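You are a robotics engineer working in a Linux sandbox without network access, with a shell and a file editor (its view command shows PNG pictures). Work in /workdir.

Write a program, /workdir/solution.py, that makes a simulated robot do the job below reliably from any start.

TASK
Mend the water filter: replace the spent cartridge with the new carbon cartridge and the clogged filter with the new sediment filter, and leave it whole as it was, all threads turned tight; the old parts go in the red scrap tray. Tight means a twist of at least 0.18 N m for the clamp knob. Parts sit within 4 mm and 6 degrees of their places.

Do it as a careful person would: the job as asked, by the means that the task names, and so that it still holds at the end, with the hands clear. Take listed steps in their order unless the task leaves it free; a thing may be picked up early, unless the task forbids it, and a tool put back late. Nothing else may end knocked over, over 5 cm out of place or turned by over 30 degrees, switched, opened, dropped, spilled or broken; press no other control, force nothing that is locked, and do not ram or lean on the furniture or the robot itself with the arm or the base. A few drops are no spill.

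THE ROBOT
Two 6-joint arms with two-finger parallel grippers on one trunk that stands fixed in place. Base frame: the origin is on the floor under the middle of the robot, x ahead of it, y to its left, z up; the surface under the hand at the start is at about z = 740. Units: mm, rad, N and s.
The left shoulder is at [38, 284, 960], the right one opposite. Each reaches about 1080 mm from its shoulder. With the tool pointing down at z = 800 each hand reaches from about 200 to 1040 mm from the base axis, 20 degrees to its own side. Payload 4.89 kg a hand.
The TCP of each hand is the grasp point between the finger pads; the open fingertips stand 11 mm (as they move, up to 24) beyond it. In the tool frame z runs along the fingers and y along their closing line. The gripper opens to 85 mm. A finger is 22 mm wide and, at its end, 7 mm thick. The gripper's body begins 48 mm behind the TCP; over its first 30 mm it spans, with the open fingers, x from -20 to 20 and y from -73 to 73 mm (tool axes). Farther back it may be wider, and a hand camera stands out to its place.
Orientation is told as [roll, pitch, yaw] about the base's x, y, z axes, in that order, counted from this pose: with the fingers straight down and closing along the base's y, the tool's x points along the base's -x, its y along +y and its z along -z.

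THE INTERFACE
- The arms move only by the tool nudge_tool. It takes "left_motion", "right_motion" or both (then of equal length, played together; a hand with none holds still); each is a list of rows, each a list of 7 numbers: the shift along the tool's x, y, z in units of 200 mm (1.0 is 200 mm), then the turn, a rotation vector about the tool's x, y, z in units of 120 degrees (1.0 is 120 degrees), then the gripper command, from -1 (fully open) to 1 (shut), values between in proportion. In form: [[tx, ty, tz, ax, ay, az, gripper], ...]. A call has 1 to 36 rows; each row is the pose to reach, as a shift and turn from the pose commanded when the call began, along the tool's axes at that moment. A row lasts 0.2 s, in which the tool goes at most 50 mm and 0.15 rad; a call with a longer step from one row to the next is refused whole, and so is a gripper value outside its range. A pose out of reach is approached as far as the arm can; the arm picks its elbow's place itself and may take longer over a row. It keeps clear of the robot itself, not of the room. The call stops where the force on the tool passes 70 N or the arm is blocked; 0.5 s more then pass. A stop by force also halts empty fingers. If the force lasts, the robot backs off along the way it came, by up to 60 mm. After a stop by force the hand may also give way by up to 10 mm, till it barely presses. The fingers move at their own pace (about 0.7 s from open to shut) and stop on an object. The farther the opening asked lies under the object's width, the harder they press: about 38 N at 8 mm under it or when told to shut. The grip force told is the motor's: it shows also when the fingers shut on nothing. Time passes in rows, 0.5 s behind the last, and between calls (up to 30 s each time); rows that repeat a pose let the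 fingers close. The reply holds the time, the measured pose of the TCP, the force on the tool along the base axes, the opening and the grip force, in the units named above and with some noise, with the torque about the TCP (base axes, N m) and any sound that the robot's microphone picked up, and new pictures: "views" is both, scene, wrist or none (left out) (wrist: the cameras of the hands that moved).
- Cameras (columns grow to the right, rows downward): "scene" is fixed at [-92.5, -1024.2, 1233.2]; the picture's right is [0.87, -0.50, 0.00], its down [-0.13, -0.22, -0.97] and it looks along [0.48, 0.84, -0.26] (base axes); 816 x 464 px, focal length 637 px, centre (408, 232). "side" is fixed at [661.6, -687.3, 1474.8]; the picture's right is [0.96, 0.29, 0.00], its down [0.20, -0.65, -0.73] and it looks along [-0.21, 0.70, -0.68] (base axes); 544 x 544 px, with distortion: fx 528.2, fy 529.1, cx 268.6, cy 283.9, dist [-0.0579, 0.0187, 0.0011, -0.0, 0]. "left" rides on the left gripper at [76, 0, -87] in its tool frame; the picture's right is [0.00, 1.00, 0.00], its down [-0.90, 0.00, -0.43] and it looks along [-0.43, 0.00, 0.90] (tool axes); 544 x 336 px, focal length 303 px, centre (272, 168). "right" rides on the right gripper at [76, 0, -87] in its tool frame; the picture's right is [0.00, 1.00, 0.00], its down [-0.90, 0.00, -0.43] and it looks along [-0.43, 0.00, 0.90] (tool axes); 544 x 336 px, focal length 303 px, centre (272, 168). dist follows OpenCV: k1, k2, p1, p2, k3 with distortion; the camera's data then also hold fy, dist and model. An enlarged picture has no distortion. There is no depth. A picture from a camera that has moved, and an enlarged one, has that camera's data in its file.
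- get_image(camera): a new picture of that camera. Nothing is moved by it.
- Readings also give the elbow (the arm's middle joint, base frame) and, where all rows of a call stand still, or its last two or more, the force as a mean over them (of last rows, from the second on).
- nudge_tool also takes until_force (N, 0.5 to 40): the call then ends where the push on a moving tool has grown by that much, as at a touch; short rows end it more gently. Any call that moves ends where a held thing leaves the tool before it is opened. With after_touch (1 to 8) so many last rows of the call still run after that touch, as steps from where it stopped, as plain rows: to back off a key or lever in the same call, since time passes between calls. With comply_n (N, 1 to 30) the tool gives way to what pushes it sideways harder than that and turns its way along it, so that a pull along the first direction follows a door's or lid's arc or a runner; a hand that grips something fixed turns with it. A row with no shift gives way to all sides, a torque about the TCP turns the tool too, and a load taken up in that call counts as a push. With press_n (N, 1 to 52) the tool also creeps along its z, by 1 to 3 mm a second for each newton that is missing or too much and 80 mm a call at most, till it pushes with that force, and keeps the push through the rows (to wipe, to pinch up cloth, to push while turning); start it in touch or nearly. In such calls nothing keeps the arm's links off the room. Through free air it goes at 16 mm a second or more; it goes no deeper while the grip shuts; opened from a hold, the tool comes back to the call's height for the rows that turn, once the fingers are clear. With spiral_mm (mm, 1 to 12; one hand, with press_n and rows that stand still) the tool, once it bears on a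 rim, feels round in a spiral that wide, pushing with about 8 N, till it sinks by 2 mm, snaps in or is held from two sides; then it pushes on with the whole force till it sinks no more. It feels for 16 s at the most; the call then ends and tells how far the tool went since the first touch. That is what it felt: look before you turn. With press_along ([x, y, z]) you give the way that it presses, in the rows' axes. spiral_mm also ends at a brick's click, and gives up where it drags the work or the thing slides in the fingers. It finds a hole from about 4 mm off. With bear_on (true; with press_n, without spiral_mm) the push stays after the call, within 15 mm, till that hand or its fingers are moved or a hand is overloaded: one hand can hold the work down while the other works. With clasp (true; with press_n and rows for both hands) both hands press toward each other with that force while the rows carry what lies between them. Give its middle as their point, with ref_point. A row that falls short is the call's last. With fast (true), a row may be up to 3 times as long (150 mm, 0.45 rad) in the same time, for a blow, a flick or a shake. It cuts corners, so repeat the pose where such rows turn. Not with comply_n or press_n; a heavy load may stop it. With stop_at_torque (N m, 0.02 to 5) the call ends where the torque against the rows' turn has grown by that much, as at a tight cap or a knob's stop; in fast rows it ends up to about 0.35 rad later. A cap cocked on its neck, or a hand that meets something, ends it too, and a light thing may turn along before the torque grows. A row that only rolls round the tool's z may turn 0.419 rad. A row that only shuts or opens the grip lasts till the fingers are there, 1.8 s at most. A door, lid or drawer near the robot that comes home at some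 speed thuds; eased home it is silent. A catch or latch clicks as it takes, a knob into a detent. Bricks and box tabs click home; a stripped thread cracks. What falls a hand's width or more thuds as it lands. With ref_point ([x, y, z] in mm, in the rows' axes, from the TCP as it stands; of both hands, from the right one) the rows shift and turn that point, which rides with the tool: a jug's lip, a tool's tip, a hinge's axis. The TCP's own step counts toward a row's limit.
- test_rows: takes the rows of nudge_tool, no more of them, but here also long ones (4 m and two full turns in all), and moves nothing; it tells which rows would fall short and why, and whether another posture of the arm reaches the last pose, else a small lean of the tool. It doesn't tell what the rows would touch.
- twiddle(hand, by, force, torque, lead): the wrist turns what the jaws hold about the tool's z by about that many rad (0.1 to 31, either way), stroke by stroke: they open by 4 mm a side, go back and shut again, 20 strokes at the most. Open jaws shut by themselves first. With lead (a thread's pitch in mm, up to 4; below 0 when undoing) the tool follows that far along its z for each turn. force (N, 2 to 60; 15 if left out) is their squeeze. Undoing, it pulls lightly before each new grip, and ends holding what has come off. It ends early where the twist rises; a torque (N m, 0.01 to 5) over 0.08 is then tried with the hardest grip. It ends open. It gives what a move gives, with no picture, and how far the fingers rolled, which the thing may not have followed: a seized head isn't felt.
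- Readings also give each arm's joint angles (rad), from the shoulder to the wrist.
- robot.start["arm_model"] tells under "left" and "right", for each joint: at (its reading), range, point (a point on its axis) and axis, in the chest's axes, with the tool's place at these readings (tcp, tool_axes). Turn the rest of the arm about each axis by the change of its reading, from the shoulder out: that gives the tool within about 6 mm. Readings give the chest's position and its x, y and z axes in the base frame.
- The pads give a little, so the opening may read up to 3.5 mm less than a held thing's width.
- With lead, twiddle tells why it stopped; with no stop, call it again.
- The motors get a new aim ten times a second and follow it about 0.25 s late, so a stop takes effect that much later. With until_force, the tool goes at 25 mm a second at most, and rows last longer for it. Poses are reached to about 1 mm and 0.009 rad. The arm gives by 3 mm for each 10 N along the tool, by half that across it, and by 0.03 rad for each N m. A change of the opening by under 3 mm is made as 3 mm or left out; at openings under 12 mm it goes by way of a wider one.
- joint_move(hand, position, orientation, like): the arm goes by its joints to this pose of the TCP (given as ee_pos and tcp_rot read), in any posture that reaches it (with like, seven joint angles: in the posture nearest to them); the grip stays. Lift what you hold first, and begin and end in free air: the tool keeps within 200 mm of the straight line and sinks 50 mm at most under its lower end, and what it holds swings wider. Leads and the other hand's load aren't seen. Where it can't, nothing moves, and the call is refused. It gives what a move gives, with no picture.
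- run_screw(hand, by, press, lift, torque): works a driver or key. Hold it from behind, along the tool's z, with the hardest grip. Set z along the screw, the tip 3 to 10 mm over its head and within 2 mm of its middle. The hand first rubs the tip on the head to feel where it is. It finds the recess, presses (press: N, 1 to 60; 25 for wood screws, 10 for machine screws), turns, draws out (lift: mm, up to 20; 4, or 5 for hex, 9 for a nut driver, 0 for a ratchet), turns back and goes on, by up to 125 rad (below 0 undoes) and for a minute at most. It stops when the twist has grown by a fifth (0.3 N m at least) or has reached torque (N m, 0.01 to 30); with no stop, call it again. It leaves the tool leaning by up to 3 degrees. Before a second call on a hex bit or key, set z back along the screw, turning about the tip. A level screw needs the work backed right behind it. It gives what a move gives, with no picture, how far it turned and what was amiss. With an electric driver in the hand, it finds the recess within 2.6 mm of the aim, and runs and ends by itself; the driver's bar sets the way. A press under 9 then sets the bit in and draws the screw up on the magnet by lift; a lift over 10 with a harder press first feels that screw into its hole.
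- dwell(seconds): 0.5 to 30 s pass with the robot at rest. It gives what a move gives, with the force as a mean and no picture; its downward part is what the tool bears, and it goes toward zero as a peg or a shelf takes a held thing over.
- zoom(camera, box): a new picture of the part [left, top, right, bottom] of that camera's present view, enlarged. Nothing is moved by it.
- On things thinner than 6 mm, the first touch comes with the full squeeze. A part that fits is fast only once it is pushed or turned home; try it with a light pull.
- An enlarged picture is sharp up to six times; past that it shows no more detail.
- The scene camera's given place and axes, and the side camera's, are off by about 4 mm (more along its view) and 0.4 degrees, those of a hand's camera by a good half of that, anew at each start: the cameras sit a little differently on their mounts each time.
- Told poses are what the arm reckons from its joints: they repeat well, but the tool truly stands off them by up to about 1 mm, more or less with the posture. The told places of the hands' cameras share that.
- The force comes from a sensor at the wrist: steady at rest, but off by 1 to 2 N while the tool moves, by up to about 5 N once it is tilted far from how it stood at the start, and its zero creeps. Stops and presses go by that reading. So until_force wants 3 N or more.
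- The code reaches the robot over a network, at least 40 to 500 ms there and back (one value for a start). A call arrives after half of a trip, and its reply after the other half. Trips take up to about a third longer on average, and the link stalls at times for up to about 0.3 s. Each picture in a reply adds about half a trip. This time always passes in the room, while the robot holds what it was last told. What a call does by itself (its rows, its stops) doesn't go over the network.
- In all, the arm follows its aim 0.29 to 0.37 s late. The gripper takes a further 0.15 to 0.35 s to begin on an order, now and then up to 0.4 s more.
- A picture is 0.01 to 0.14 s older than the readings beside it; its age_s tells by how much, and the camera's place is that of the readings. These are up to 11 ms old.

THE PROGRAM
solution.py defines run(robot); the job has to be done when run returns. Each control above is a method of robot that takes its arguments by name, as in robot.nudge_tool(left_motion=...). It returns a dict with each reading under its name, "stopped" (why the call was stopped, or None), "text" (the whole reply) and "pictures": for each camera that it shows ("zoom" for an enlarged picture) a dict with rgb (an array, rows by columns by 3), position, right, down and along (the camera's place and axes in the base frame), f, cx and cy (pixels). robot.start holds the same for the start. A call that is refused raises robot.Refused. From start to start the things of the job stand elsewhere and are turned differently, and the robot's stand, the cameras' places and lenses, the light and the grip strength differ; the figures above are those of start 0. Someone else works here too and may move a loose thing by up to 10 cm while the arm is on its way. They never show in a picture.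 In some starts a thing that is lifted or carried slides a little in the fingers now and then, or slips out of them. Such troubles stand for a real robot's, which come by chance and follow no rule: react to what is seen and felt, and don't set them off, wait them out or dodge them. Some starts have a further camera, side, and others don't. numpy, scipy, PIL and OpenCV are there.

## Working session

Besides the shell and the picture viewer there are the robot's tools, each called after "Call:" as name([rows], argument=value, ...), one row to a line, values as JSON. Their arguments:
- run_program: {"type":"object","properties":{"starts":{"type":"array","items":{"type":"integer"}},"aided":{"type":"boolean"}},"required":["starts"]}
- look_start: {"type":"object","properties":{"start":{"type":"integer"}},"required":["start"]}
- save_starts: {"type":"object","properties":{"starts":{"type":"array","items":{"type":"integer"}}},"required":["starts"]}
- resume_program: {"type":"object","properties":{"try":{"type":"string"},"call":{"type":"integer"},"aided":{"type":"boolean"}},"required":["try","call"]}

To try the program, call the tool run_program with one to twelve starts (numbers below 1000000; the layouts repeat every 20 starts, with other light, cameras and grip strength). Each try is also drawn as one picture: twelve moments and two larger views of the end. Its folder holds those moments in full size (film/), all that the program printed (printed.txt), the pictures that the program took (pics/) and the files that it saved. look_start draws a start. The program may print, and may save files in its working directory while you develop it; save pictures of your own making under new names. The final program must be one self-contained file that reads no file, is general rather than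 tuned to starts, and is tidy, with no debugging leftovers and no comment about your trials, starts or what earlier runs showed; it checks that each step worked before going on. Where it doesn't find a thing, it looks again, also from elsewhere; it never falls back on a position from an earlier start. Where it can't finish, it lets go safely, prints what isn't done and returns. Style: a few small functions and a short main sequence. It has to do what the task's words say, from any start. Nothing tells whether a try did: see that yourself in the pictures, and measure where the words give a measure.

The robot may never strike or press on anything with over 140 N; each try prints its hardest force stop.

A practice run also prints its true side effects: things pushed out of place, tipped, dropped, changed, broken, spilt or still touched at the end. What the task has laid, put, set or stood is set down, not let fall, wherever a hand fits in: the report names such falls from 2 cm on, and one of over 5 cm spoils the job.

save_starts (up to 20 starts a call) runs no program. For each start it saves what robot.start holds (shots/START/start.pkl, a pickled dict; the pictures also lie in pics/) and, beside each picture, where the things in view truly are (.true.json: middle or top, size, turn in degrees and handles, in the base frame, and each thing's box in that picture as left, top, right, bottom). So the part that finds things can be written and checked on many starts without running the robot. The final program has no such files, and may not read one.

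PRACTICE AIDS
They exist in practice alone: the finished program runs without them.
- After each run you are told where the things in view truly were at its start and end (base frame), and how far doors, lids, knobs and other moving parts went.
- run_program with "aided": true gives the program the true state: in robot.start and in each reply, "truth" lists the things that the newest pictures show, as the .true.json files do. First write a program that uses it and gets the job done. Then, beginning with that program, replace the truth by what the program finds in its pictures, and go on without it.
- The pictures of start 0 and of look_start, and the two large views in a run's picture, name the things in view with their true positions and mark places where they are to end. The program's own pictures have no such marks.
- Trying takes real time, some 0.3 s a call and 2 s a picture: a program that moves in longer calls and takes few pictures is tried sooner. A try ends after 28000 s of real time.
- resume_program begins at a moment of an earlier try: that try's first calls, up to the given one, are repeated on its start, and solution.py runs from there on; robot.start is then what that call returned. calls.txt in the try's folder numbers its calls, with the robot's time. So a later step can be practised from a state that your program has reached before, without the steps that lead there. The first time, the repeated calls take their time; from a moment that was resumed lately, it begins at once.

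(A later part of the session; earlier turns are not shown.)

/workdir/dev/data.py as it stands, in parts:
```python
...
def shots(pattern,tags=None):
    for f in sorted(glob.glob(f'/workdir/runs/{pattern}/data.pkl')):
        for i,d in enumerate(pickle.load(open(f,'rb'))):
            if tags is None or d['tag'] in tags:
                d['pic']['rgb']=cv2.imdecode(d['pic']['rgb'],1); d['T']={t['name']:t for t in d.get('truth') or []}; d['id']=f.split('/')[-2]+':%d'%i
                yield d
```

```bash
cd /workdir && ls . dev runs | head -100 && cat dev/lib0.py dev/model.py
```

```text
.:
dev
layouts.txt
pics
runs
shots
solution.py
start0
tools.py
v.png
v_left.png
v_right.png
v_scene.png
vw.py

dev:
c1.py
data.py
dp.py
e1.py
e2.py
e3.py
e4.py
e5.py
e6.py
e7.py
e8.py
e9.py
g1.py
g2.py
lib0.py
model.py
mounts.pkl
show.py
t1.py
vis.py

runs:
002_start0
003_start0
004_start0
005_start0
006_start0
007_start0
008_start1
008_start2
008_start3
008_start4
009_start0
010_start1
010_start10
010_start4
010_start5
010_start6
010_start7
010_start8
010_start9
011_start11
011_start12
011_start13
011_start14
011_start15
011_start16
011_start17
011_start18
011_start19
011_start25
import numpy as np, cv2
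from PIL import Image
from scipy.spatial.transform import Rotation as Rot
R0=np.diag([-1.,1,-1])
def orient(yaw=0,tilt=0):
    return Rot.from_euler('xyz',[0,-np.radians(tilt),np.radians(yaw)]).as_matrix()@R0
def gcmd(w): return float(np.clip(1-2*w/85,-1,1))
class Arm:
    def __init__(s,robot,name):
        s.robot=robot;s.name=name;s.take(robot.start);s.g=gcmd(s.w-10 if s.r[name+"_grip_force"]>5 else s.w)
    def take(s,r):
        s.r=r;n=s.name
        s.p=np.array(r[n+'_ee_pos'],float)
        s.R=Rot.from_euler('xyz',r[n+'_tcp_rot']).as_matrix()@R0
        s.w=r[n+'_width'];s.f=np.array(r[n+'_force']);s.m=np.array(r[n+'_moment'])
        return r
    def rows(s,rows,**k):
        return s.take(s.robot.nudge_tool(**{s.name+'_motion':[[float(x) for x in r] for r in rows]},views='none',**k))
    def move(s,p,R=None,step=40,w=None,**k):
        R=s.R if R is None else R
        if w is not None: s.g=gcmd(w)
        while True:
            d=s.R.T@(np.array(p,float)-s.p); v=Rot.from_matrix(s.R.T@R).as_rotvec()
            n=max(1,int(np.ceil(max(np.linalg.norm(d)/step,np.linalg.norm(v)/0.14))))
            m=min(n,36)
            r=s.rows([[*(d*i/n/200),*(v*i/n/np.radians(120)),s.g] for i in range(1,m+1)],**k)
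            if r['stopped'] or m==n: return r
    def grip(s,w):
        s.g=gcmd(w); return s.rows([[0,0,0,0,0,0,s.g]])
    def st(s,tag=''):
        r=s.r
        print(tag,'t',r['clock'],'p',s.p,'rot',r[s.name+'_tcp_rot'],'w',s.w,'gf',r[s.name+'_grip_force'],'F',s.f,'M',s.m,'stop',str(r['stopped'])[:90],{k:v for k,v in r.items() if not k.startswith(('left','right','chest','stopped')) and k not in('text','truth','pictures','clock','stopped')})
def T(r,name):
    for t in r['truth']:
        if t['name']==name: return t
def tr(robot,cam='side',names=None):
    r=robot.get_image(camera=cam)
    for t in r['truth']:
        if 'centre' in t and (names is None or t['name'] in names): print('   ',t['name'],t['centre'],'yaw',t['yaw'],'tilt',t['tilt'],t['foot_top_z'],t['size'])
    return r
def proj(p,X):
    d=np.asarray(X,float)-p['position']; z=d@p['along']
    return np.stack([p['cx']+p['f']*(d@p['right'])/z,p['cy']+p['f']*(d@p['down'])/z],-1)
def zoomat(robot,cam,X,rad,name,pic=None):
    if pic is None: pic=robot.get_image(camera=cam)['pictures'][cam]
    u,v=proj(pic,X); h=rad*pic['f']/((np.array(X)-pic['position'])@pic['along'])
    H,W=pic['rgb'].shape[:2]
    r=robot.zoom(camera=cam,box=[max(0,int(u-h)),max(0,int(v-h)),min(W,int(u+h)),min(H,int(v+h))])
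    Image.fromarray(r['pictures']['zoom']['rgb']).save(name+'.png')
    return r
def hand_spheres(width):
    y = width / 2
    half = [(0, y + 4, 12, 12), (0, y + 5, -6, 12), (0, y + 16, -25, 19), (0, y / 2 + 32, -50, 23), (0, 32, -70, 22)]
    return np.array(half + [(x, -y, z, r) for x, y, z, r in half] +
                    [(0, 0, -68, 20), (0, 0, -105, 40), (0, 0, -145, 42), (0, 0, -195, 42), (0, 0, -242, 45), (0, 0, -270, 42),
                     (82, 0, -98, 28), (55, 0, -105, 18), (-48, 0, -103, 31)], float)
def arm_spheres(side, p, R, width):
    base = np.array([60, 420 * side, 960.])
    w = p - 242 * R[:, 2]
    d = (w - base)[:2]
    a = np.arctan2(d[1], d[0]) + side * np.arcsin(134 / np.linalg.norm(d))
    ahead, out = np.array([np.cos(a), np.sin(a), 0]), side * np.array([-np.sin(a), np.cos(a), 0])
    axis = side * np.cross(R[:, 2], out); axis /= np.linalg.norm(axis)
    w1 = w - 100 * axis
    w0 = w1 + 127 * out
    u, v = (w0 - base) @ ahead, w0[2] - base[2]
    r = np.hypot(u, v)
    b = np.arctan2(v, u) + np.arccos(np.clip((425 ** 2 + r * r - 392 ** 2) / (850 * r), -1, 1))
    elbow = base + 425 * (np.cos(b) * ahead + [0, 0, np.sin(b)]) - 7 * out
    chain = [w + 0 * axis, w - 50 * axis, w1, w1 - 36 * axis, w1 + 60 * out, w0, w0 + 30 * out] + [w0 + (elbow - w0) * t for t in np.linspace(.12, 1, 8)]
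    H = hand_spheres(width)
    return np.vstack([np.c_[p + H[:, :3] @ R.T, H[:, 3]], np.c_[chain, np.full(len(chain), 45)]])

def local(c,yaw,P):
    P=np.array(P,float); return P@Rot.from_euler('z',yaw,degrees=True).as_matrix().T+[c[0],c[1],0]
def rect(x0,x1,y0,y1,z):
    t=np.linspace(0,1,20)
    return np.array([(x0+(x1-x0)*s,y,z) for s in t for y in(y0,y1)]+[(x,y0+(y1-y0)*s,z) for s in t for x in(x0,x1)])
def ring(c,r,z):
    a=np.linspace(0,2*np.pi,24,endpoint=False); return np.c_[c[0]+r*np.cos(a),c[1]+r*np.sin(a),0*a+z]
def filter_points(c,yaw):
    return local(c,yaw,np.vstack([rect(-55,95,-55,55,770),rect(70,133,28,40,897)]))
def clearance(p,R,w,obs):
    S=arm_spheres(1,np.array(p,float),R,w)
    d=obs[None]-S[:,None,:3]; d[...,2]=np.minimum(d[...,2],0)
    return min((np.linalg.norm(d,axis=2)-S[:,3:]).min(), 30+(S[:,2]-S[:,3]).min()-740)
def heading(p,tilt,w,obs,pref=0,cands=None):
    cands=np.arange(-90,91,10) if cands is None else cands
    sc=[min(clearance(p,orient(h,tilt),w,obs),24)-0.1*abs(h-pref) for h in cands]
    h=cands[int(np.argmax(sc))]
    return h,clearance(p,orient(h,tilt),w,obs)
```

```bash
cd /workdir && cat dev/e9.py dev/vis.py dev/t1.py dev/data.py dev/show.py tools.py vw.py
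```

```text
import pickle
K={};LOG=[];DATA=[]
def log(*a,show=False):
    s=' '.join(map(str,a));LOG.append(s)
    if show: print(s)
def keep(r,tag,L):
    for p in r['pictures'].values():
        q=dict(p);q['rgb']=cv2.imencode('.png',p['rgb'])[1];DATA.append(dict(tag=tag,pic=q,truth=r['truth'],p=L.p,R=L.R,w=L.w))
def upd(robot,L,tag,cam='left',held=None):
    r=robot.get_image(camera=cam); keep(r,tag,L)
    for t in r['truth']:
        if 'centre' not in t: continue
        n=t['name'];o=K.get(n)
        if o is not None and n!=held and (np.abs(np.array(o['centre'])-t['centre']).max()>3.5 or abs(o['yaw']-t['yaw'])>6) and not o.get('held') and tag!='end':
            log('!! MOVED',tag,n,o['centre'],o['yaw'],'->',t['centre'],t['yaw'],t['tilt'],'t',L.r['clock'],show=True)
        K[n]=t
        if n==held:
            t['held']=1; rel=np.round(np.array(t['centre'])-L.p,0)
            log('  ',tag,n,'rel',rel,'tilt',t['tilt'],'w',L.w,'t',L.r['clock'],show=np.abs(rel[:2]).max()>2 or t['tilt']>2 or (tag!='grip' and o.get('rel') is not None and abs(rel[2]-o['rel'])>2)); t['rel']=rel[2]
    return r
DZ={'clamp knob':16,'clear housing':42,'clogged filter':8,'sediment filter':8,'spent cartridge':13,'carbon cartridge':13}
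def zm(robot,L,tag,X,rad):
    pic=dict(DATA[-1]['pic']); u,v=proj(pic,X); h=rad*pic['f']/((np.array(X)-pic['position'])@pic['along'])
    if 0<u<544 and 0<v<336: keep(robot.zoom(camera='left',box=[max(0,int(u-h)),max(0,int(v-h)),min(544,int(u+h)),min(336,int(v+h))]),tag,L)
def C(n): return np.array(K[n]['centre'],float)
def axis(): return local(C('water filter'),K['water filter']['yaw'],[[-32.5,0,0]])[0,:2]
def obstacles(skip,rod=True):
    O=[filter_points(axis(),K['water filter']['yaw'])]
    if rod: O.append(ring(axis(),4,914))
    if 'red scrap tray' in K: O.append(local(C('red scrap tray'),K['red scrap tray']['yaw'],rect(-82,82,-72,72,770)))
    for n in DZ:
        if n!=skip and (rod or np.linalg.norm(C(n)[:2]-axis())>10): O.append(ring(C(n),K[n]['size'][0]/2,K[n]['foot_top_z'][1]))
    return np.vstack(O)
class Lost(Exception): pass
def chk(L,r,tag):
    if r['stopped'] and 'as much as was asked' not in r['stopped']: log('!! STOP',tag,r['stopped'],L.p,L.w,L.r['clock'],show=True)
    if L.w<20 or 'left the tool' in str(r['stopped']): raise Lost(tag)
def pick(robot,L,n,tilt,wopen,wshut,yaw=None):
    for i in range(3):
        P=C(n)+[0,0,DZ[n]]; onrod=np.linalg.norm(P[:2]-axis())<10
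        h,cl=heading(P,tilt,wopen,obstacles(n,not onrod),-20*onrod) if yaw is None else ((K[n]['yaw']+30)%60-30,0)
        log('pick',n,h,cl); R=orient(h,tilt)
        L.move([L.p[0],L.p[1],max(L.p[2],1030)]);L.move([P[0],P[1],L.p[2]],R,w=wopen);L.move(P+[0,0,80])
        upd(robot,L,'pre '+n); zm(robot,L,'zpre '+n,C(n)+[0,0,K[n]['size'][2]/2],45)
        if np.abs(C(n)+[0,0,DZ[n]]-P).max()<3: break
    L.move(P,step=20);L.move(P);L.grip(wshut); upd(robot,L,'grip',held=n)
def carry(robot,L,n,P,R,zc):
    for tag,p,RR,st in(('lift',[L.p[0],L.p[1],zc],L.R,15),('across',[P[0],P[1],zc],R,40),('lower',P,R,30)):
        r=L.move(p,RR,step=st)
        try: chk(L,r,tag+n)
        finally: upd(robot,L,tag,held=n)
def put(robot,L,n,z,wopen):
    r=L.move([L.p[0],L.p[1],z],until_force=5); chk(L,r,'put'); log('put',n,L.p[2]-z,show=abs(L.p[2]-z-10)>16)
    L.grip(wopen); L.move(L.p+[0,0,110]); upd(robot,L,'released',held=None); K[n].pop('held',0)
def loc(n,x,y): return local(C(n),K[n]['yaw'],[[x,y,0]])[0,:2]
def run(robot):
    L=Arm(robot,'left')
    try: job(robot,L)
    except Lost as e:
        log('!! LOST',e,show=True); robot.dwell(seconds=3); upd(robot,L,'lost','scene');upd(robot,L,'lost')
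    finally:
        open('log.txt','w').write('\n'.join(LOG)); pickle.dump(DATA,open('data.pkl','wb'))
def job(robot,L):
    Q=Arm(robot,'right'); V=orient(0)
    for t in robot.start['truth']:K[t['name']]=t
    Q.move([330,-620,1200]); L.move([520,-150,1150]); upd(robot,L,'survey'); L.move([520,200,1150]); upd(robot,L,'survey')
    for h,off in((-90,(0,0,110)),(-45,(30,70,170)),(0,(0,0,100)),(45,(20,-70,170)),(90,(0,0,110))):
        R=orient(h); X=np.array([*axis(),898]); L.move([L.p[0],L.p[1],1060]); L.move(X-R@off,R); upd(robot,L,'cal'); zm(robot,L,'zcal',X,42)
    pick(robot,L,'clamp knob',0,55,20,True)
    for i in range(4):
        r=L.take(robot.twiddle(hand='left',by=-31,force=30,lead=-1.25))
        if r['stopped']: log(r['stopped'],L.w,r['clock'],show='come off' not in r['stopped']);break
    L.move(L.p+[0,0,30])
    carry(robot,L,'clamp knob',[*loc('grey tray',45,20),790],V,980); put(robot,L,'clamp knob',761,55)
    pick(robot,L,'clear housing',0,85,45)
    carry(robot,L,'clear housing',[*loc('grey tray',-40,70),880],V,1050); put(robot,L,'clear housing',840,85)
    for n,tilt,x,z in(('clogged filter',0,-35,773),('spent cartridge',40,35,794)):
        pick(robot,L,n,tilt,66,30); P=[*loc('red scrap tray',x,0),z]; h,cl=heading(P,tilt,60,obstacles(n),-20); log('scrap',h,cl)
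        carry(robot,L,n,P+np.array([0,0,30]),orient(h,tilt),1030); put(robot,L,n,z-10,60)
    for n,tilt,wo,ws,hh,zs in(('carbon cartridge',40,66,30,50,770),('sediment filter',0,66,30,29,845),('clear housing',0,85,45,106,770),('clamp knob',0,55,20,27,906)):
        pick(robot,L,n,tilt,wo,ws,True if n=='clamp knob' else None)
        h,cl=heading([*axis(),zs+hh],tilt,wo,obstacles(n,False),-20)
        carry(robot,L,n,[*axis(),914+hh+20],orient(h,tilt),max(914+hh+25,1030))
        L.move(L.p+[*(axis()-C(n)[:2]),0])
        put(robot,L,n,zs+hh-10,wo)
    L.move([*axis(),931],orient((K['clamp knob']['yaw']+30)%60-30))
    for i in range(8):
        r=L.take(robot.twiddle(hand='left',by=18,force=30,lead=1.25,torque=0.3))
        if r['stopped']: log(r['stopped'],r['clock'],show='torque asked' not in r['stopped']);break
    if 'clamp knob' in K:
        L.grip(20); out=[]; R=L.R.copy()
        for i in range(8):
            L.rows([[0,0,0,0,0,1.5/120,L.g]]*3); out.append((round(np.degrees(Rot.from_matrix(R.T@L.R).as_rotvec()[2]),1),L.m[2]))
            if abs(L.m[2])>0.45: break
        log('torque',*['%.1f:%.2f'%o for o in out],[l for l in L.r['text'].split('\n') if 'sound' in l or 'hear' in l],show=True); L.grip(55)
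    L.move([*axis(),1000]);upd(robot,L,'end')
import numpy as np, cv2
from scipy.spatial.transform import Rotation
Z = np.array([0., 0, 1])
def unit(v): return v / np.linalg.norm(v, axis=-1, keepdims=True)
def turn(v): return Rotation.from_rotvec(np.radians(v)).as_matrix()
def polygon(radius, sides=36):
    a = np.arange(sides) * 2 * np.pi / sides
    return radius * np.c_[np.cos(a), np.sin(a)]
def rectangle(x, y, middle=0):
    return np.array([[x, y], [-x, y], [-x, -y], [x, -y]]) + [middle, 0]
def prism(corners, low, high):
    a = np.c_[corners, np.zeros(len(corners))]
    side = np.roll(a, -1, 0) - a
    along, up = unit(side), np.tile(Z, (len(a), 1))
    out = np.cross(along, Z)
    shares = np.linspace(.1, .9, 50 // len(a)) if len(a) < 20 else [0, .5]
    edges = [(a + s * side + z * Z, along, out, way * up) for s in shares for z, way in ((low, -1), (high, 1))]
    edges += [(a + z * Z, up, out, np.roll(out, 1, 0)) for z in np.arange(low + 3, high - 2, 5)]
    return np.concatenate(edges, axis=1)

class View:
    def __init__(s, pic, mount=np.zeros(6), white=None, hidden=()):
        s.f, s.centre = pic['f'], np.array([pic['cx'], pic['cy']]) - .5
        s.eye, s.axes = np.array(pic['position']), np.array([pic[k] for k in ('right', 'down', 'along')])
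        s.eye, s.axes = s.mounted(mount)
        s.rgb = cv2.GaussianBlur(pic['rgb'].astype(np.float32) + 4, (0, 0), .8)
        s.white = np.median(s.rgb[:200].reshape(-1, 3), 0) if white is None else white
        s.free = np.ones(s.rgb.shape[:2], np.float32)
        for *c, r in hidden:
            d = (c - s.eye) @ s.axes[2]
            if d > r: cv2.circle(s.free, tuple(s.project(np.array(c)).astype(int).tolist()), int(r * s.f / d), 0, -1)
    def mounted(s, m):
        return s.eye + m[:3] @ s.axes, turn(m[3:]) @ s.axes
    def project(s, X, mount=np.zeros(6)):
        eye, axes = s.mounted(mount)
        d = (X - eye) @ axes.T
        return s.centre + s.f * d[..., :2] / np.maximum(d[..., 2:], 1)
    def sample(s, image, uv):
        flat = uv.reshape(-1, 2).astype(np.float32)
        v = np.concatenate([cv2.remap(image, flat[None, i:i + 30000], None, cv2.INTER_LINEAR)[0] for i in range(0, len(flat), 30000)])
        return v.reshape(uv.shape[:-1] + image.shape[2:])
    def outline(s, shape, c, M, creases=True):
        P, T, N1, N2 = shape @ M.T
        X = P + c[..., None, :]
        f1, f2 = ((s.eye - X) * N1).sum(-1) > 0, ((s.eye - X) * N2).sum(-1) > 0
        uv = s.project(X)
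        normal = unit(s.project(X + T) - uv + 1e-9)[..., ::-1] * [1, -1]
        shown = (f1 != f2) | (f1 & f2 & (abs((N1 * N2).sum(-1)) < .1) & creases)
        return X, uv, normal, shown

def nearest_edges(view, X, uv, normal, reach):
    scale = view.f / ((X - view.eye) @ view.axes[2])
    steps = np.linspace(-reach, reach, 25)
    spots = uv[:, None] + (steps * scale[:, None])[..., None] * normal[:, None]
    line = view.sample(view.rgb, spots)
    slope = np.linalg.norm(line[:, 2:] - line[:, :-2], axis=-1) / (line.mean((1, 2))[:, None] + 10)
    slope *= view.sample(view.free, spots).min(1, keepdims=True) > .99
    k = (slope * np.exp(-(steps[1:-1] / reach) ** 2))[:, 1:-1].argmax(1) + 1
    a, b, c = (slope[np.arange(len(k)), k + i] for i in (-1, 0, 1))
    peak = (b >= a) & (b > c)
    offset = steps[k + 1] + peak * (a - c) / (a - 2 * b + c - 1e-9) / 2 * (steps[1] - steps[0])
    contrast = np.linalg.norm(line[:, -1] - line[:, 0], axis=-1) / (line.mean((1, 2)) + 10)
    return offset, peak * np.minimum(np.maximum(b, contrast) / .15, 1) , normal / scale[:, None]

def fit(views, shape, c, M, slack, reaches=(6, 4, 2.5, 1.5, 1.2), creases=True):
    slack = np.r_[slack, np.zeros(12 - len(slack))]
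    q = np.zeros(12)
    def posed(q):
        x = q * slack
        return c + x[:3], turn(x[3:6]) @ M, x[6:]
    for reach in reaches:
        J, gap, weight = [], [], []
        for v in views:
            c1, M1, mount = posed(q)
            X, uv, normal, shown = v.outline(shape, c1, M1, creases)
            P = shape[0][shown]
            def image(q):
                c1, M1, mount = posed(q)
                return v.project(P @ M1.T + c1, mount)
            uv = image(q)
            o, w, n = nearest_edges(v, X[shown], uv, normal[shown], reach)
            J.append(np.array([((image(q + d) - uv) * n).sum(1) for d in np.eye(12) * .01]).T / .01)
            gap.append(o); weight.append(w)
        J, gap, weight = np.concatenate(J), np.concatenate(gap), np.concatenate(weight)
        step = np.zeros(12)
        for width in (1, .5, .3, .2, .2):
            w = weight / (1 + ((gap - J @ step) / (reach * width)) ** 2) ** 2
            step = np.linalg.solve((J.T * w) @ J + np.eye(12), (J.T * w) @ gap - q)
        q += step
    res = gap - J @ step
    return (*posed(q), np.mean(weight * (abs(res) < .6)), np.sqrt((w * res ** 2).sum() / w.sum()))
from data import *
from vis import *
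from collections import defaultdict
R=defaultdict(list)
for d in shots('011_*'): R[d['id'].split(':')[0]].append(d)
LID=prism(polygon(29),-6,0)
mounts={}
for run,D in R.items():
    cal=[d for d in D if d['tag']=='zcal']; k=cal[0]['T']['clamp knob']['centre']
    V=[View(d['pic']) for d in cal]
    c,M,m,s,r=fit(V,LID,np.array([k[0],k[1],898.]),np.eye(3),[5,5,0,0,0,0,2,2,2,.3,.3,.3],(8,6,4,2.5,1.5,1.2))
    V=[View(d['pic'],m) for d in cal]
    each=[fit([v],LID,c,M,[5,5,5])[0]-c for v in V]
    print(run,(c[:2]-k[:2]).round(2),m.round(2),'%.2f %.3f'%(s,r),np.abs(each).max(0).round(2))
    mounts[run]=(m,c)
pickle.dump(mounts,open('mounts.pkl','wb'))
import sys,pickle,glob; sys.path.insert(0,'/workdir')
from tools import *
def shots(pattern,tags=None):
    for f in sorted(glob.glob(f'/workdir/runs/{pattern}/data.pkl')):
        for i,d in enumerate(pickle.load(open(f,'rb'))):
            if tags is None or d['tag'] in tags:
                d['pic']['rgb']=cv2.imdecode(d['pic']['rgb'],1); d['T']={t['name']:t for t in d.get('truth') or []}; d['id']=f.split('/')[-2]+':%d'%i
                yield d
import sys,pickle; sys.path.insert(0,'/workdir')
from tools import *
ims=[]
for a in sys.argv[2:]:
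    r,idx=a.split(':'); D=pickle.load(open(f'/workdir/runs/{r}/data.pkl','rb'))
    for i in idx.split(','): ims.append(cv2.imdecode(D[int(i)]['pic']['rgb'],1))
sheet(ims,int(sys.argv[1]),'/workdir/v.png')
import pickle, json, glob, numpy as np, cv2
from PIL import Image
def truth(n):
    T={}
    for f in sorted(glob.glob(f'/workdir/shots/{n}/pics/*.true.json')):
        for t in json.load(open(f))['things']: T.setdefault(t['name'],t)
    return T
def start(n): return pickle.load(open(f'/workdir/shots/{n}/start.pkl','rb'))
def sheet(ims,cols,path,scale=1):
    h=max(i.shape[0] for i in ims); w=max(i.shape[1] for i in ims)
    rows=(len(ims)+cols-1)//cols
    S=np.zeros((rows*h,cols*w,3),np.uint8)
    for k,i in enumerate(ims): S[k//cols*h:k//cols*h+i.shape[0],k%cols*w:k%cols*w+i.shape[1]]=i[...,:3]
    if scale!=1: S=cv2.resize(S,None,fx=scale,fy=scale,interpolation=cv2.INTER_AREA if scale<1 else cv2.INTER_CUBIC)
    Image.fromarray(S).save(path)
def load(path):
    p={k:(np.array(v) if isinstance(v,list) else v) for k,v in json.load(open(path[:-4]+'.json')).items()}
    p['rgb']=np.array(Image.open(path).convert('RGB')); return p
def proj(p,X):
    d=np.asarray(X,float)-p['position']; z=d@p['along']
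    return np.stack([p['cx']+p['f']*(d@p['right'])/z,p['cy']+p['f']*(d@p['down'])/z],-1)
def back(p,uv,z):
    uv=np.atleast_2d(uv).astype(float)
    d=p['along']+np.outer((uv[:,0]-p['cx'])/p['f'],p['right'])+np.outer((uv[:,1]-p['cy'])/p['f'],p['down'])
    return p['position']+d*((z-p['position'][2])/d[:,2])[:,None]
def poly(im,p,X,col=(0,255,0),s=1):
    cv2.polylines(im,[np.round(((proj(p,X)+0.0)*s-0.5)*16).astype(np.int32)],False,col,1,cv2.LINE_AA,4)
def circ(c,r,z):
    a=np.linspace(0,2*np.pi,60); return np.c_[c[0]+r*np.cos(a),c[1]+r*np.sin(a),0*a+z]
import sys
from tools import *
a=sys.argv[1:]
cols=int(a[0]); sc=float(a[1])
sheet([np.array(Image.open(f).convert('RGB')) for f in a[2:]],cols,'/workdir/v.png',sc)
```

View /workdir/start0/pics/000_scene.png

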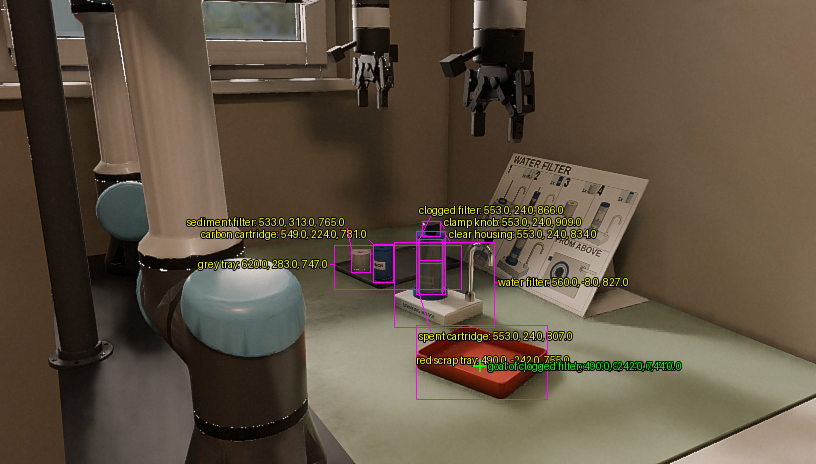

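View /workdir/start0/pics/000_left.png

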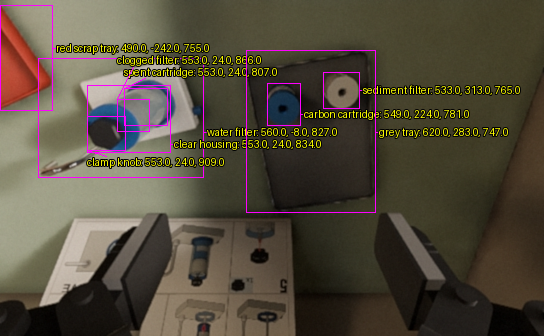

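```bash
cd /workdir/dev && python3 - <<'E'
from data import *
for i,d in enumerate(shots('011_start12')): print(i,d['tag'],d['p'].round(0),d['w'],d['pic']['rgb'].shape, end=' | ')
E
python3 show.py 4 011_start12:0,1,2,3,6,7,12,13,14,15,16,17,18,19,20,21; cat ../layouts.txt | head -40
```

```text
0 survey [ 520. -150. 1150.] 85.2 (336, 544, 3) | 1 survey [ 520.  200. 1150.] 85.2 (336, 544, 3) | 2 cal [ 577.  -21. 1008.] 85.2 (336, 544, 3) | 3 zcal [ 577.  -21. 1008.] 85.2 (336, 544, 3) | 4 cal [ 549.  -91. 1068.] 85.2 (336, 544, 3) | 5 zcal [ 549.  -91. 1068.] 85.2 (336, 544, 3) | 6 cal [577. -21. 998.] 85.2 (336, 544, 3) | 7 zcal [577. -21. 998.] 85.2 (336, 544, 3) | 8 cal [ 542.   43. 1068.] 85.2 (336, 544, 3) | 9 zcal [ 542.   43. 1068.] 85.2 (336, 544, 3) | 10 cal [ 578.  -22. 1008.] 85.2 (336, 544, 3) | 11 zcal [ 578.  -22. 1008.] 85.2 (336, 544, 3) | 12 pre clamp knob [ 576.  -21. 1005.] 55.2 (336, 544, 3) | 13 zpre clamp knob [ 576.  -21. 1005.] 55.2 (336, 544, 3) | 14 grip [576. -22. 925.] 30.7 (336, 544, 3) | 15 lift [576. -21. 980.] 30.7 (336, 544, 3) | 16 across [623. 184. 979.] 30.7 (336, 544, 3) | 17 lower [623. 184. 791.] 30.7 (336, 544, 3) | 18 released [623. 184. 882.] 55.2 (336, 544, 3) | 19 pre clear housing [577. -20. 956.] 85.2 (336, 544, 3) | 20 zpre clear housing [577. -20. 956.] 85.2 (336, 544, 3) | 21 grip [577. -21. 876.] 57.4 (336, 544, 3) | 22 lift [ 577.  -21. 1050.] 57.4 (336, 544, 3) | 23 across [ 698.  248. 1050.] 57.4 (336, 544, 3) | 24 lower [698. 248. 880.] 57.4 (336, 544, 3) | 25 released [698. 249. 960.] 85.2 (336, 544, 3) | 26 pre clogged filter [578. -20. 954.] 66.3 (336, 544, 3) | 27 zpre clogged filter [578. -20. 954.] 66.3 (336, 544, 3) | 28 grip [577. -21. 875.] 45.0 (336, 544, 3) | 29 lift [ 577.  -20. 1029.] 45.0 (336, 544, 3)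 | 30 across [ 586. -268. 1030.] 45.0 (336, 544, 3) | 31 lower [ 588. -268.  803.] 45.0 (336, 544, 3) | 32 released [ 587. -268.  884.] 60.8 (336, 544, 3) | 33 pre spent cartridge [577. -22. 900.] 66.7 (336, 544, 3) | 34 zpre spent cartridge [577. -22. 900.] 66.7 (336, 544, 3) | 35 grip [578. -20. 820.] 45.6 (336, 544, 3) | 36 lift [ 577.  -20. 1030.] 45.6 (336, 544, 3) | 37 across [ 599. -222. 1031.] 45.6 (336, 544, 3) | 38 lower [ 598. -222. 1026.] 45.6 (336, 544, 3) | 39 released [ 598. -223.  931.] 59.5 (336, 544, 3) | 40 pre carbon cartridge [529. 217. 874.] 65.7 (336, 544, 3) | 41 zpre carbon cartridge [529. 217. 874.] 65.7 (336, 544, 3) | 42 grip [529. 217. 795.] 45.3 (336, 544, 3) | 43 lift [ 529.  218. 1029.] 45.3 (336, 544, 3) | 44 across [ 577.  -21. 1031.] 45.3 (336, 544, 3) | 45 lower [578. -20. 984.] 45.3 (336, 544, 3) | 46 released [577. -20. 930.] 66.3 (336, 544, 3) | 47 pre sediment filter [559. 303. 853.] 66.3 (336, 544, 3) | 48 zpre sediment filter [559. 303. 853.] 66.3 (336, 544, 3) | 49 grip [559. 302. 773.] 45.3 (336, 544, 3) | 50 lift [ 558.  302. 1030.] 45.3 (336, 544, 3) | 51 across [ 578.  -21. 1031.] 45.3 (336, 544, 3) | 52 lower [578. -20. 963.] 45.3 (336, 544, 3) | 53 released [579. -21. 985.] 66.0 (336, 544, 3) | 54 pre clear housing [699. 248. 930.] 85.2 (336, 544, 3) | 55 zpre clear housing [699. 248. 930.] 85.2 (336, 544, 3) | 56 grip [699. 249. 850.] 57.4 (336, 544, 3) | 57 lift [ 699.  249. 1045.] 57.4 (336, 544, 3) | 58 across [ 578.  -22. 1044.] 57.4 (336, 544, 3) | 59 lower [ 577.  -21. 1041.] 57.4 (336, 544, 3) | 60 released [ 578.  -20. 1005.] 85.2 (336, 544, 3) | 61 pre clamp knob [623. 184. 851.] 55.2 (336, 544, 3) | 62 zpre clamp knob [623. 184. 851.] 55.2 (336, 544, 3) | 63 grip [623. 184. 771.] 30.7 (336, 544, 3) | 64 lift [ 623.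  184. 1030.] 30.7 (336, 544, 3) | 65 across [ 578.  -20. 1030.] 30.7 (336, 544, 3) | 66 lower [577. -21. 962.] 30.7 (336, 544, 3) | 67 released [ 578.  -22. 1042.] 54.9 (336, 544, 3) | 68 end [ 578.  -21. 1000.] 54.9 (336, 544, 3) | 0 [520.0, 209.3, 1144.3] [511.2, -228.4, 1127.6] [-0.1, -0.0, 960.1] ['scene', 'right', 'left', 'side']
     water filter [560.0, -8.0, 827.0] [199.0, 110.0, 174.0] -76.0 [740.0, 914.0]
     carbon cartridge [549.0, 224.0, 781.0] [46.0, 46.0, 75.0] -80.0 [744.0, 819.0]
     sediment filter [533.0, 313.0, 765.0] [46.0, 46.0, 42.0] -80.0 [744.0, 786.0]
     clear housing [553.0, 24.0, 834.0] [58.0, 58.0, 128.0] -76.0 [770.0, 898.0]
     clamp knob [553.0, 24.0, 909.0] [36.0, 31.0, 23.0] -76.0 [898.0, 921.0]
     spent cartridge [553.0, 24.0, 807.0] [46.0, 46.0, 75.0] -76.0 [770.0, 845.0]
     clogged filter [553.0, 24.0, 866.0] [46.0, 46.0, 42.0] -76.0 [845.0, 887.0]
     red scrap tray [490.0, -242.0, 755.0] [170.0, 150.0, 30.0] -68.0 [740.0, 770.0]
     grey tray [620.0, 283.0, 747.0] [190.0, 260.0, 14.0] -80.0 [740.0, 754.0]
1 [515.8, 219.2, 1106.4] [509.7, -233.1, 1082.6] [-0.1, 0.0, 960.1] ['scene', 'right', 'left', 'side']
     water filter [598.0, -40.0, 827.0] [199.0, 110.0, 174.0] -134.0 [740.0, 914.0]
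     carbon cartridge [567.0, 223.0, 781.0] [46.0, 46.0, 75.0] -115.0 [744.0, 819.0]
     sediment filter [605.0, 304.0, 765.0] [46.0, 46.0, 42.0] -115.0 [744.0, 786.0]
     clear housing [621.0, -16.0, 834.0] [58.0, 58.0, 128.0] -134.0 [770.0, 898.0]
     clamp knob [621.0, -16.0, 909.0] [36.0, 31.0, 23.0] -134.0 [898.0, 921.0]
     spent cartridge [621.0, -16.0, 807.0] [46.0, 46.0, 75.0] -134.0 [770.0, 845.0]
     clogged filter [621.0, -16.0, 866.0] [46.0, 46.0, 42.0] -134.0 [845.0, 887.0]
     red scrap tray [572.0, -288.0, 755.0] [170.0, 150.0, 30.0] -57.0 [740.0, 770.0]
     grey tray [658.0, 230.0, 747.0] [190.0, 260.0, 14.0] -115.0 [740.0, 754.0]
2 [531.2, 265.8, 1173.0] [530.1, -182.3, 1158.2] [-0.1, 0.1, 960.1] ['scene', 'right', 'left', 'side']
     water filter [445.0, 45.0, 827.0] [199.0, 110.0, 174.0] -93.0 [740.0, 914.0]
     carbon cartridge [547.0, 251.0, 781.0] [46.0, 46.0, 75.0] -93.0 [744.0, 819.0]
     sediment filter [552.0, 340.0, 765.0] [46.0, 46.0, 42.0] -93.0 [744.0, 786.0]
     clear housing [447.0, 77.0, 834.0] [58.0, 58.0, 128.0] -93.0 [770.0, 898.0]
     clamp knob [447.0, 77.0, 909.0] [36.0, 31.0, 23.0] -93.0 [898.0, 921.0]
     spent cartridge [447.0, 77.0, 807.0] [46.0, 46.0, 75.0] -93.0 [770.0, 845.0]
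     clogged filter [447.0, 77.0, 866.0] [46.0, 46.0, 42.0] -93.0 [845.0, 887.0]
     red scrap tray [488.0, -256.0, 755.0] [170.0, 150.0, 30.0] -111.0 [740.0, 770.0]
     grey tray [629.0, 291.0, 747.0] [190.0, 260.0, 14.0] -93.0 [740.0, 754.0]
3 [588.3, 301.7, 1073.8] [579.1, -251.4, 1101.7] [0.1, -0.1, 960.1] ['scene', 'right', 'left', 'side']
     water filter [576.0, -30.0, 827.0] [199.0, 110.0, 174.0] -79.0 [740.0, 914.0]
     carbon cartridge [538.0, 224.0, 781.0] [46.0, 46.0, 75.0] -101.0 [744.0, 819.0]
     sediment filter [554.0, 312.0, 765.0] [46.0, 46.0, 42.0] -101.0 [744.0, 786.0]
     clear housing [569.0, 2.0, 834.0] [58.0, 58.0, 128.0] -79.0 [770.0, 898.0]
     clamp knob [569.0, 2.0, 909.0] [36.0, 31.0, 23.0] -79.0 [898.0, 921.0]
     spent cartridge [569.0, 2.0, 807.0] [46.0, 46.0, 75.0] -79.0 [770.0, 845.0]
     clogged filter [569.0, 2.0, 866.0] [46.0, 46.0, 42.0] -79.0 [845.0, 887.0]
     grey tray [625.0, 253.0, 747.0] [190.0, 260.0, 14.0] -101.0 [740.0, 754.0]
     red scrap tray [581.0, -267.0, 755.0] [170.0, 150.0, 30.0] -75.0 [740.0, 770.0]
```

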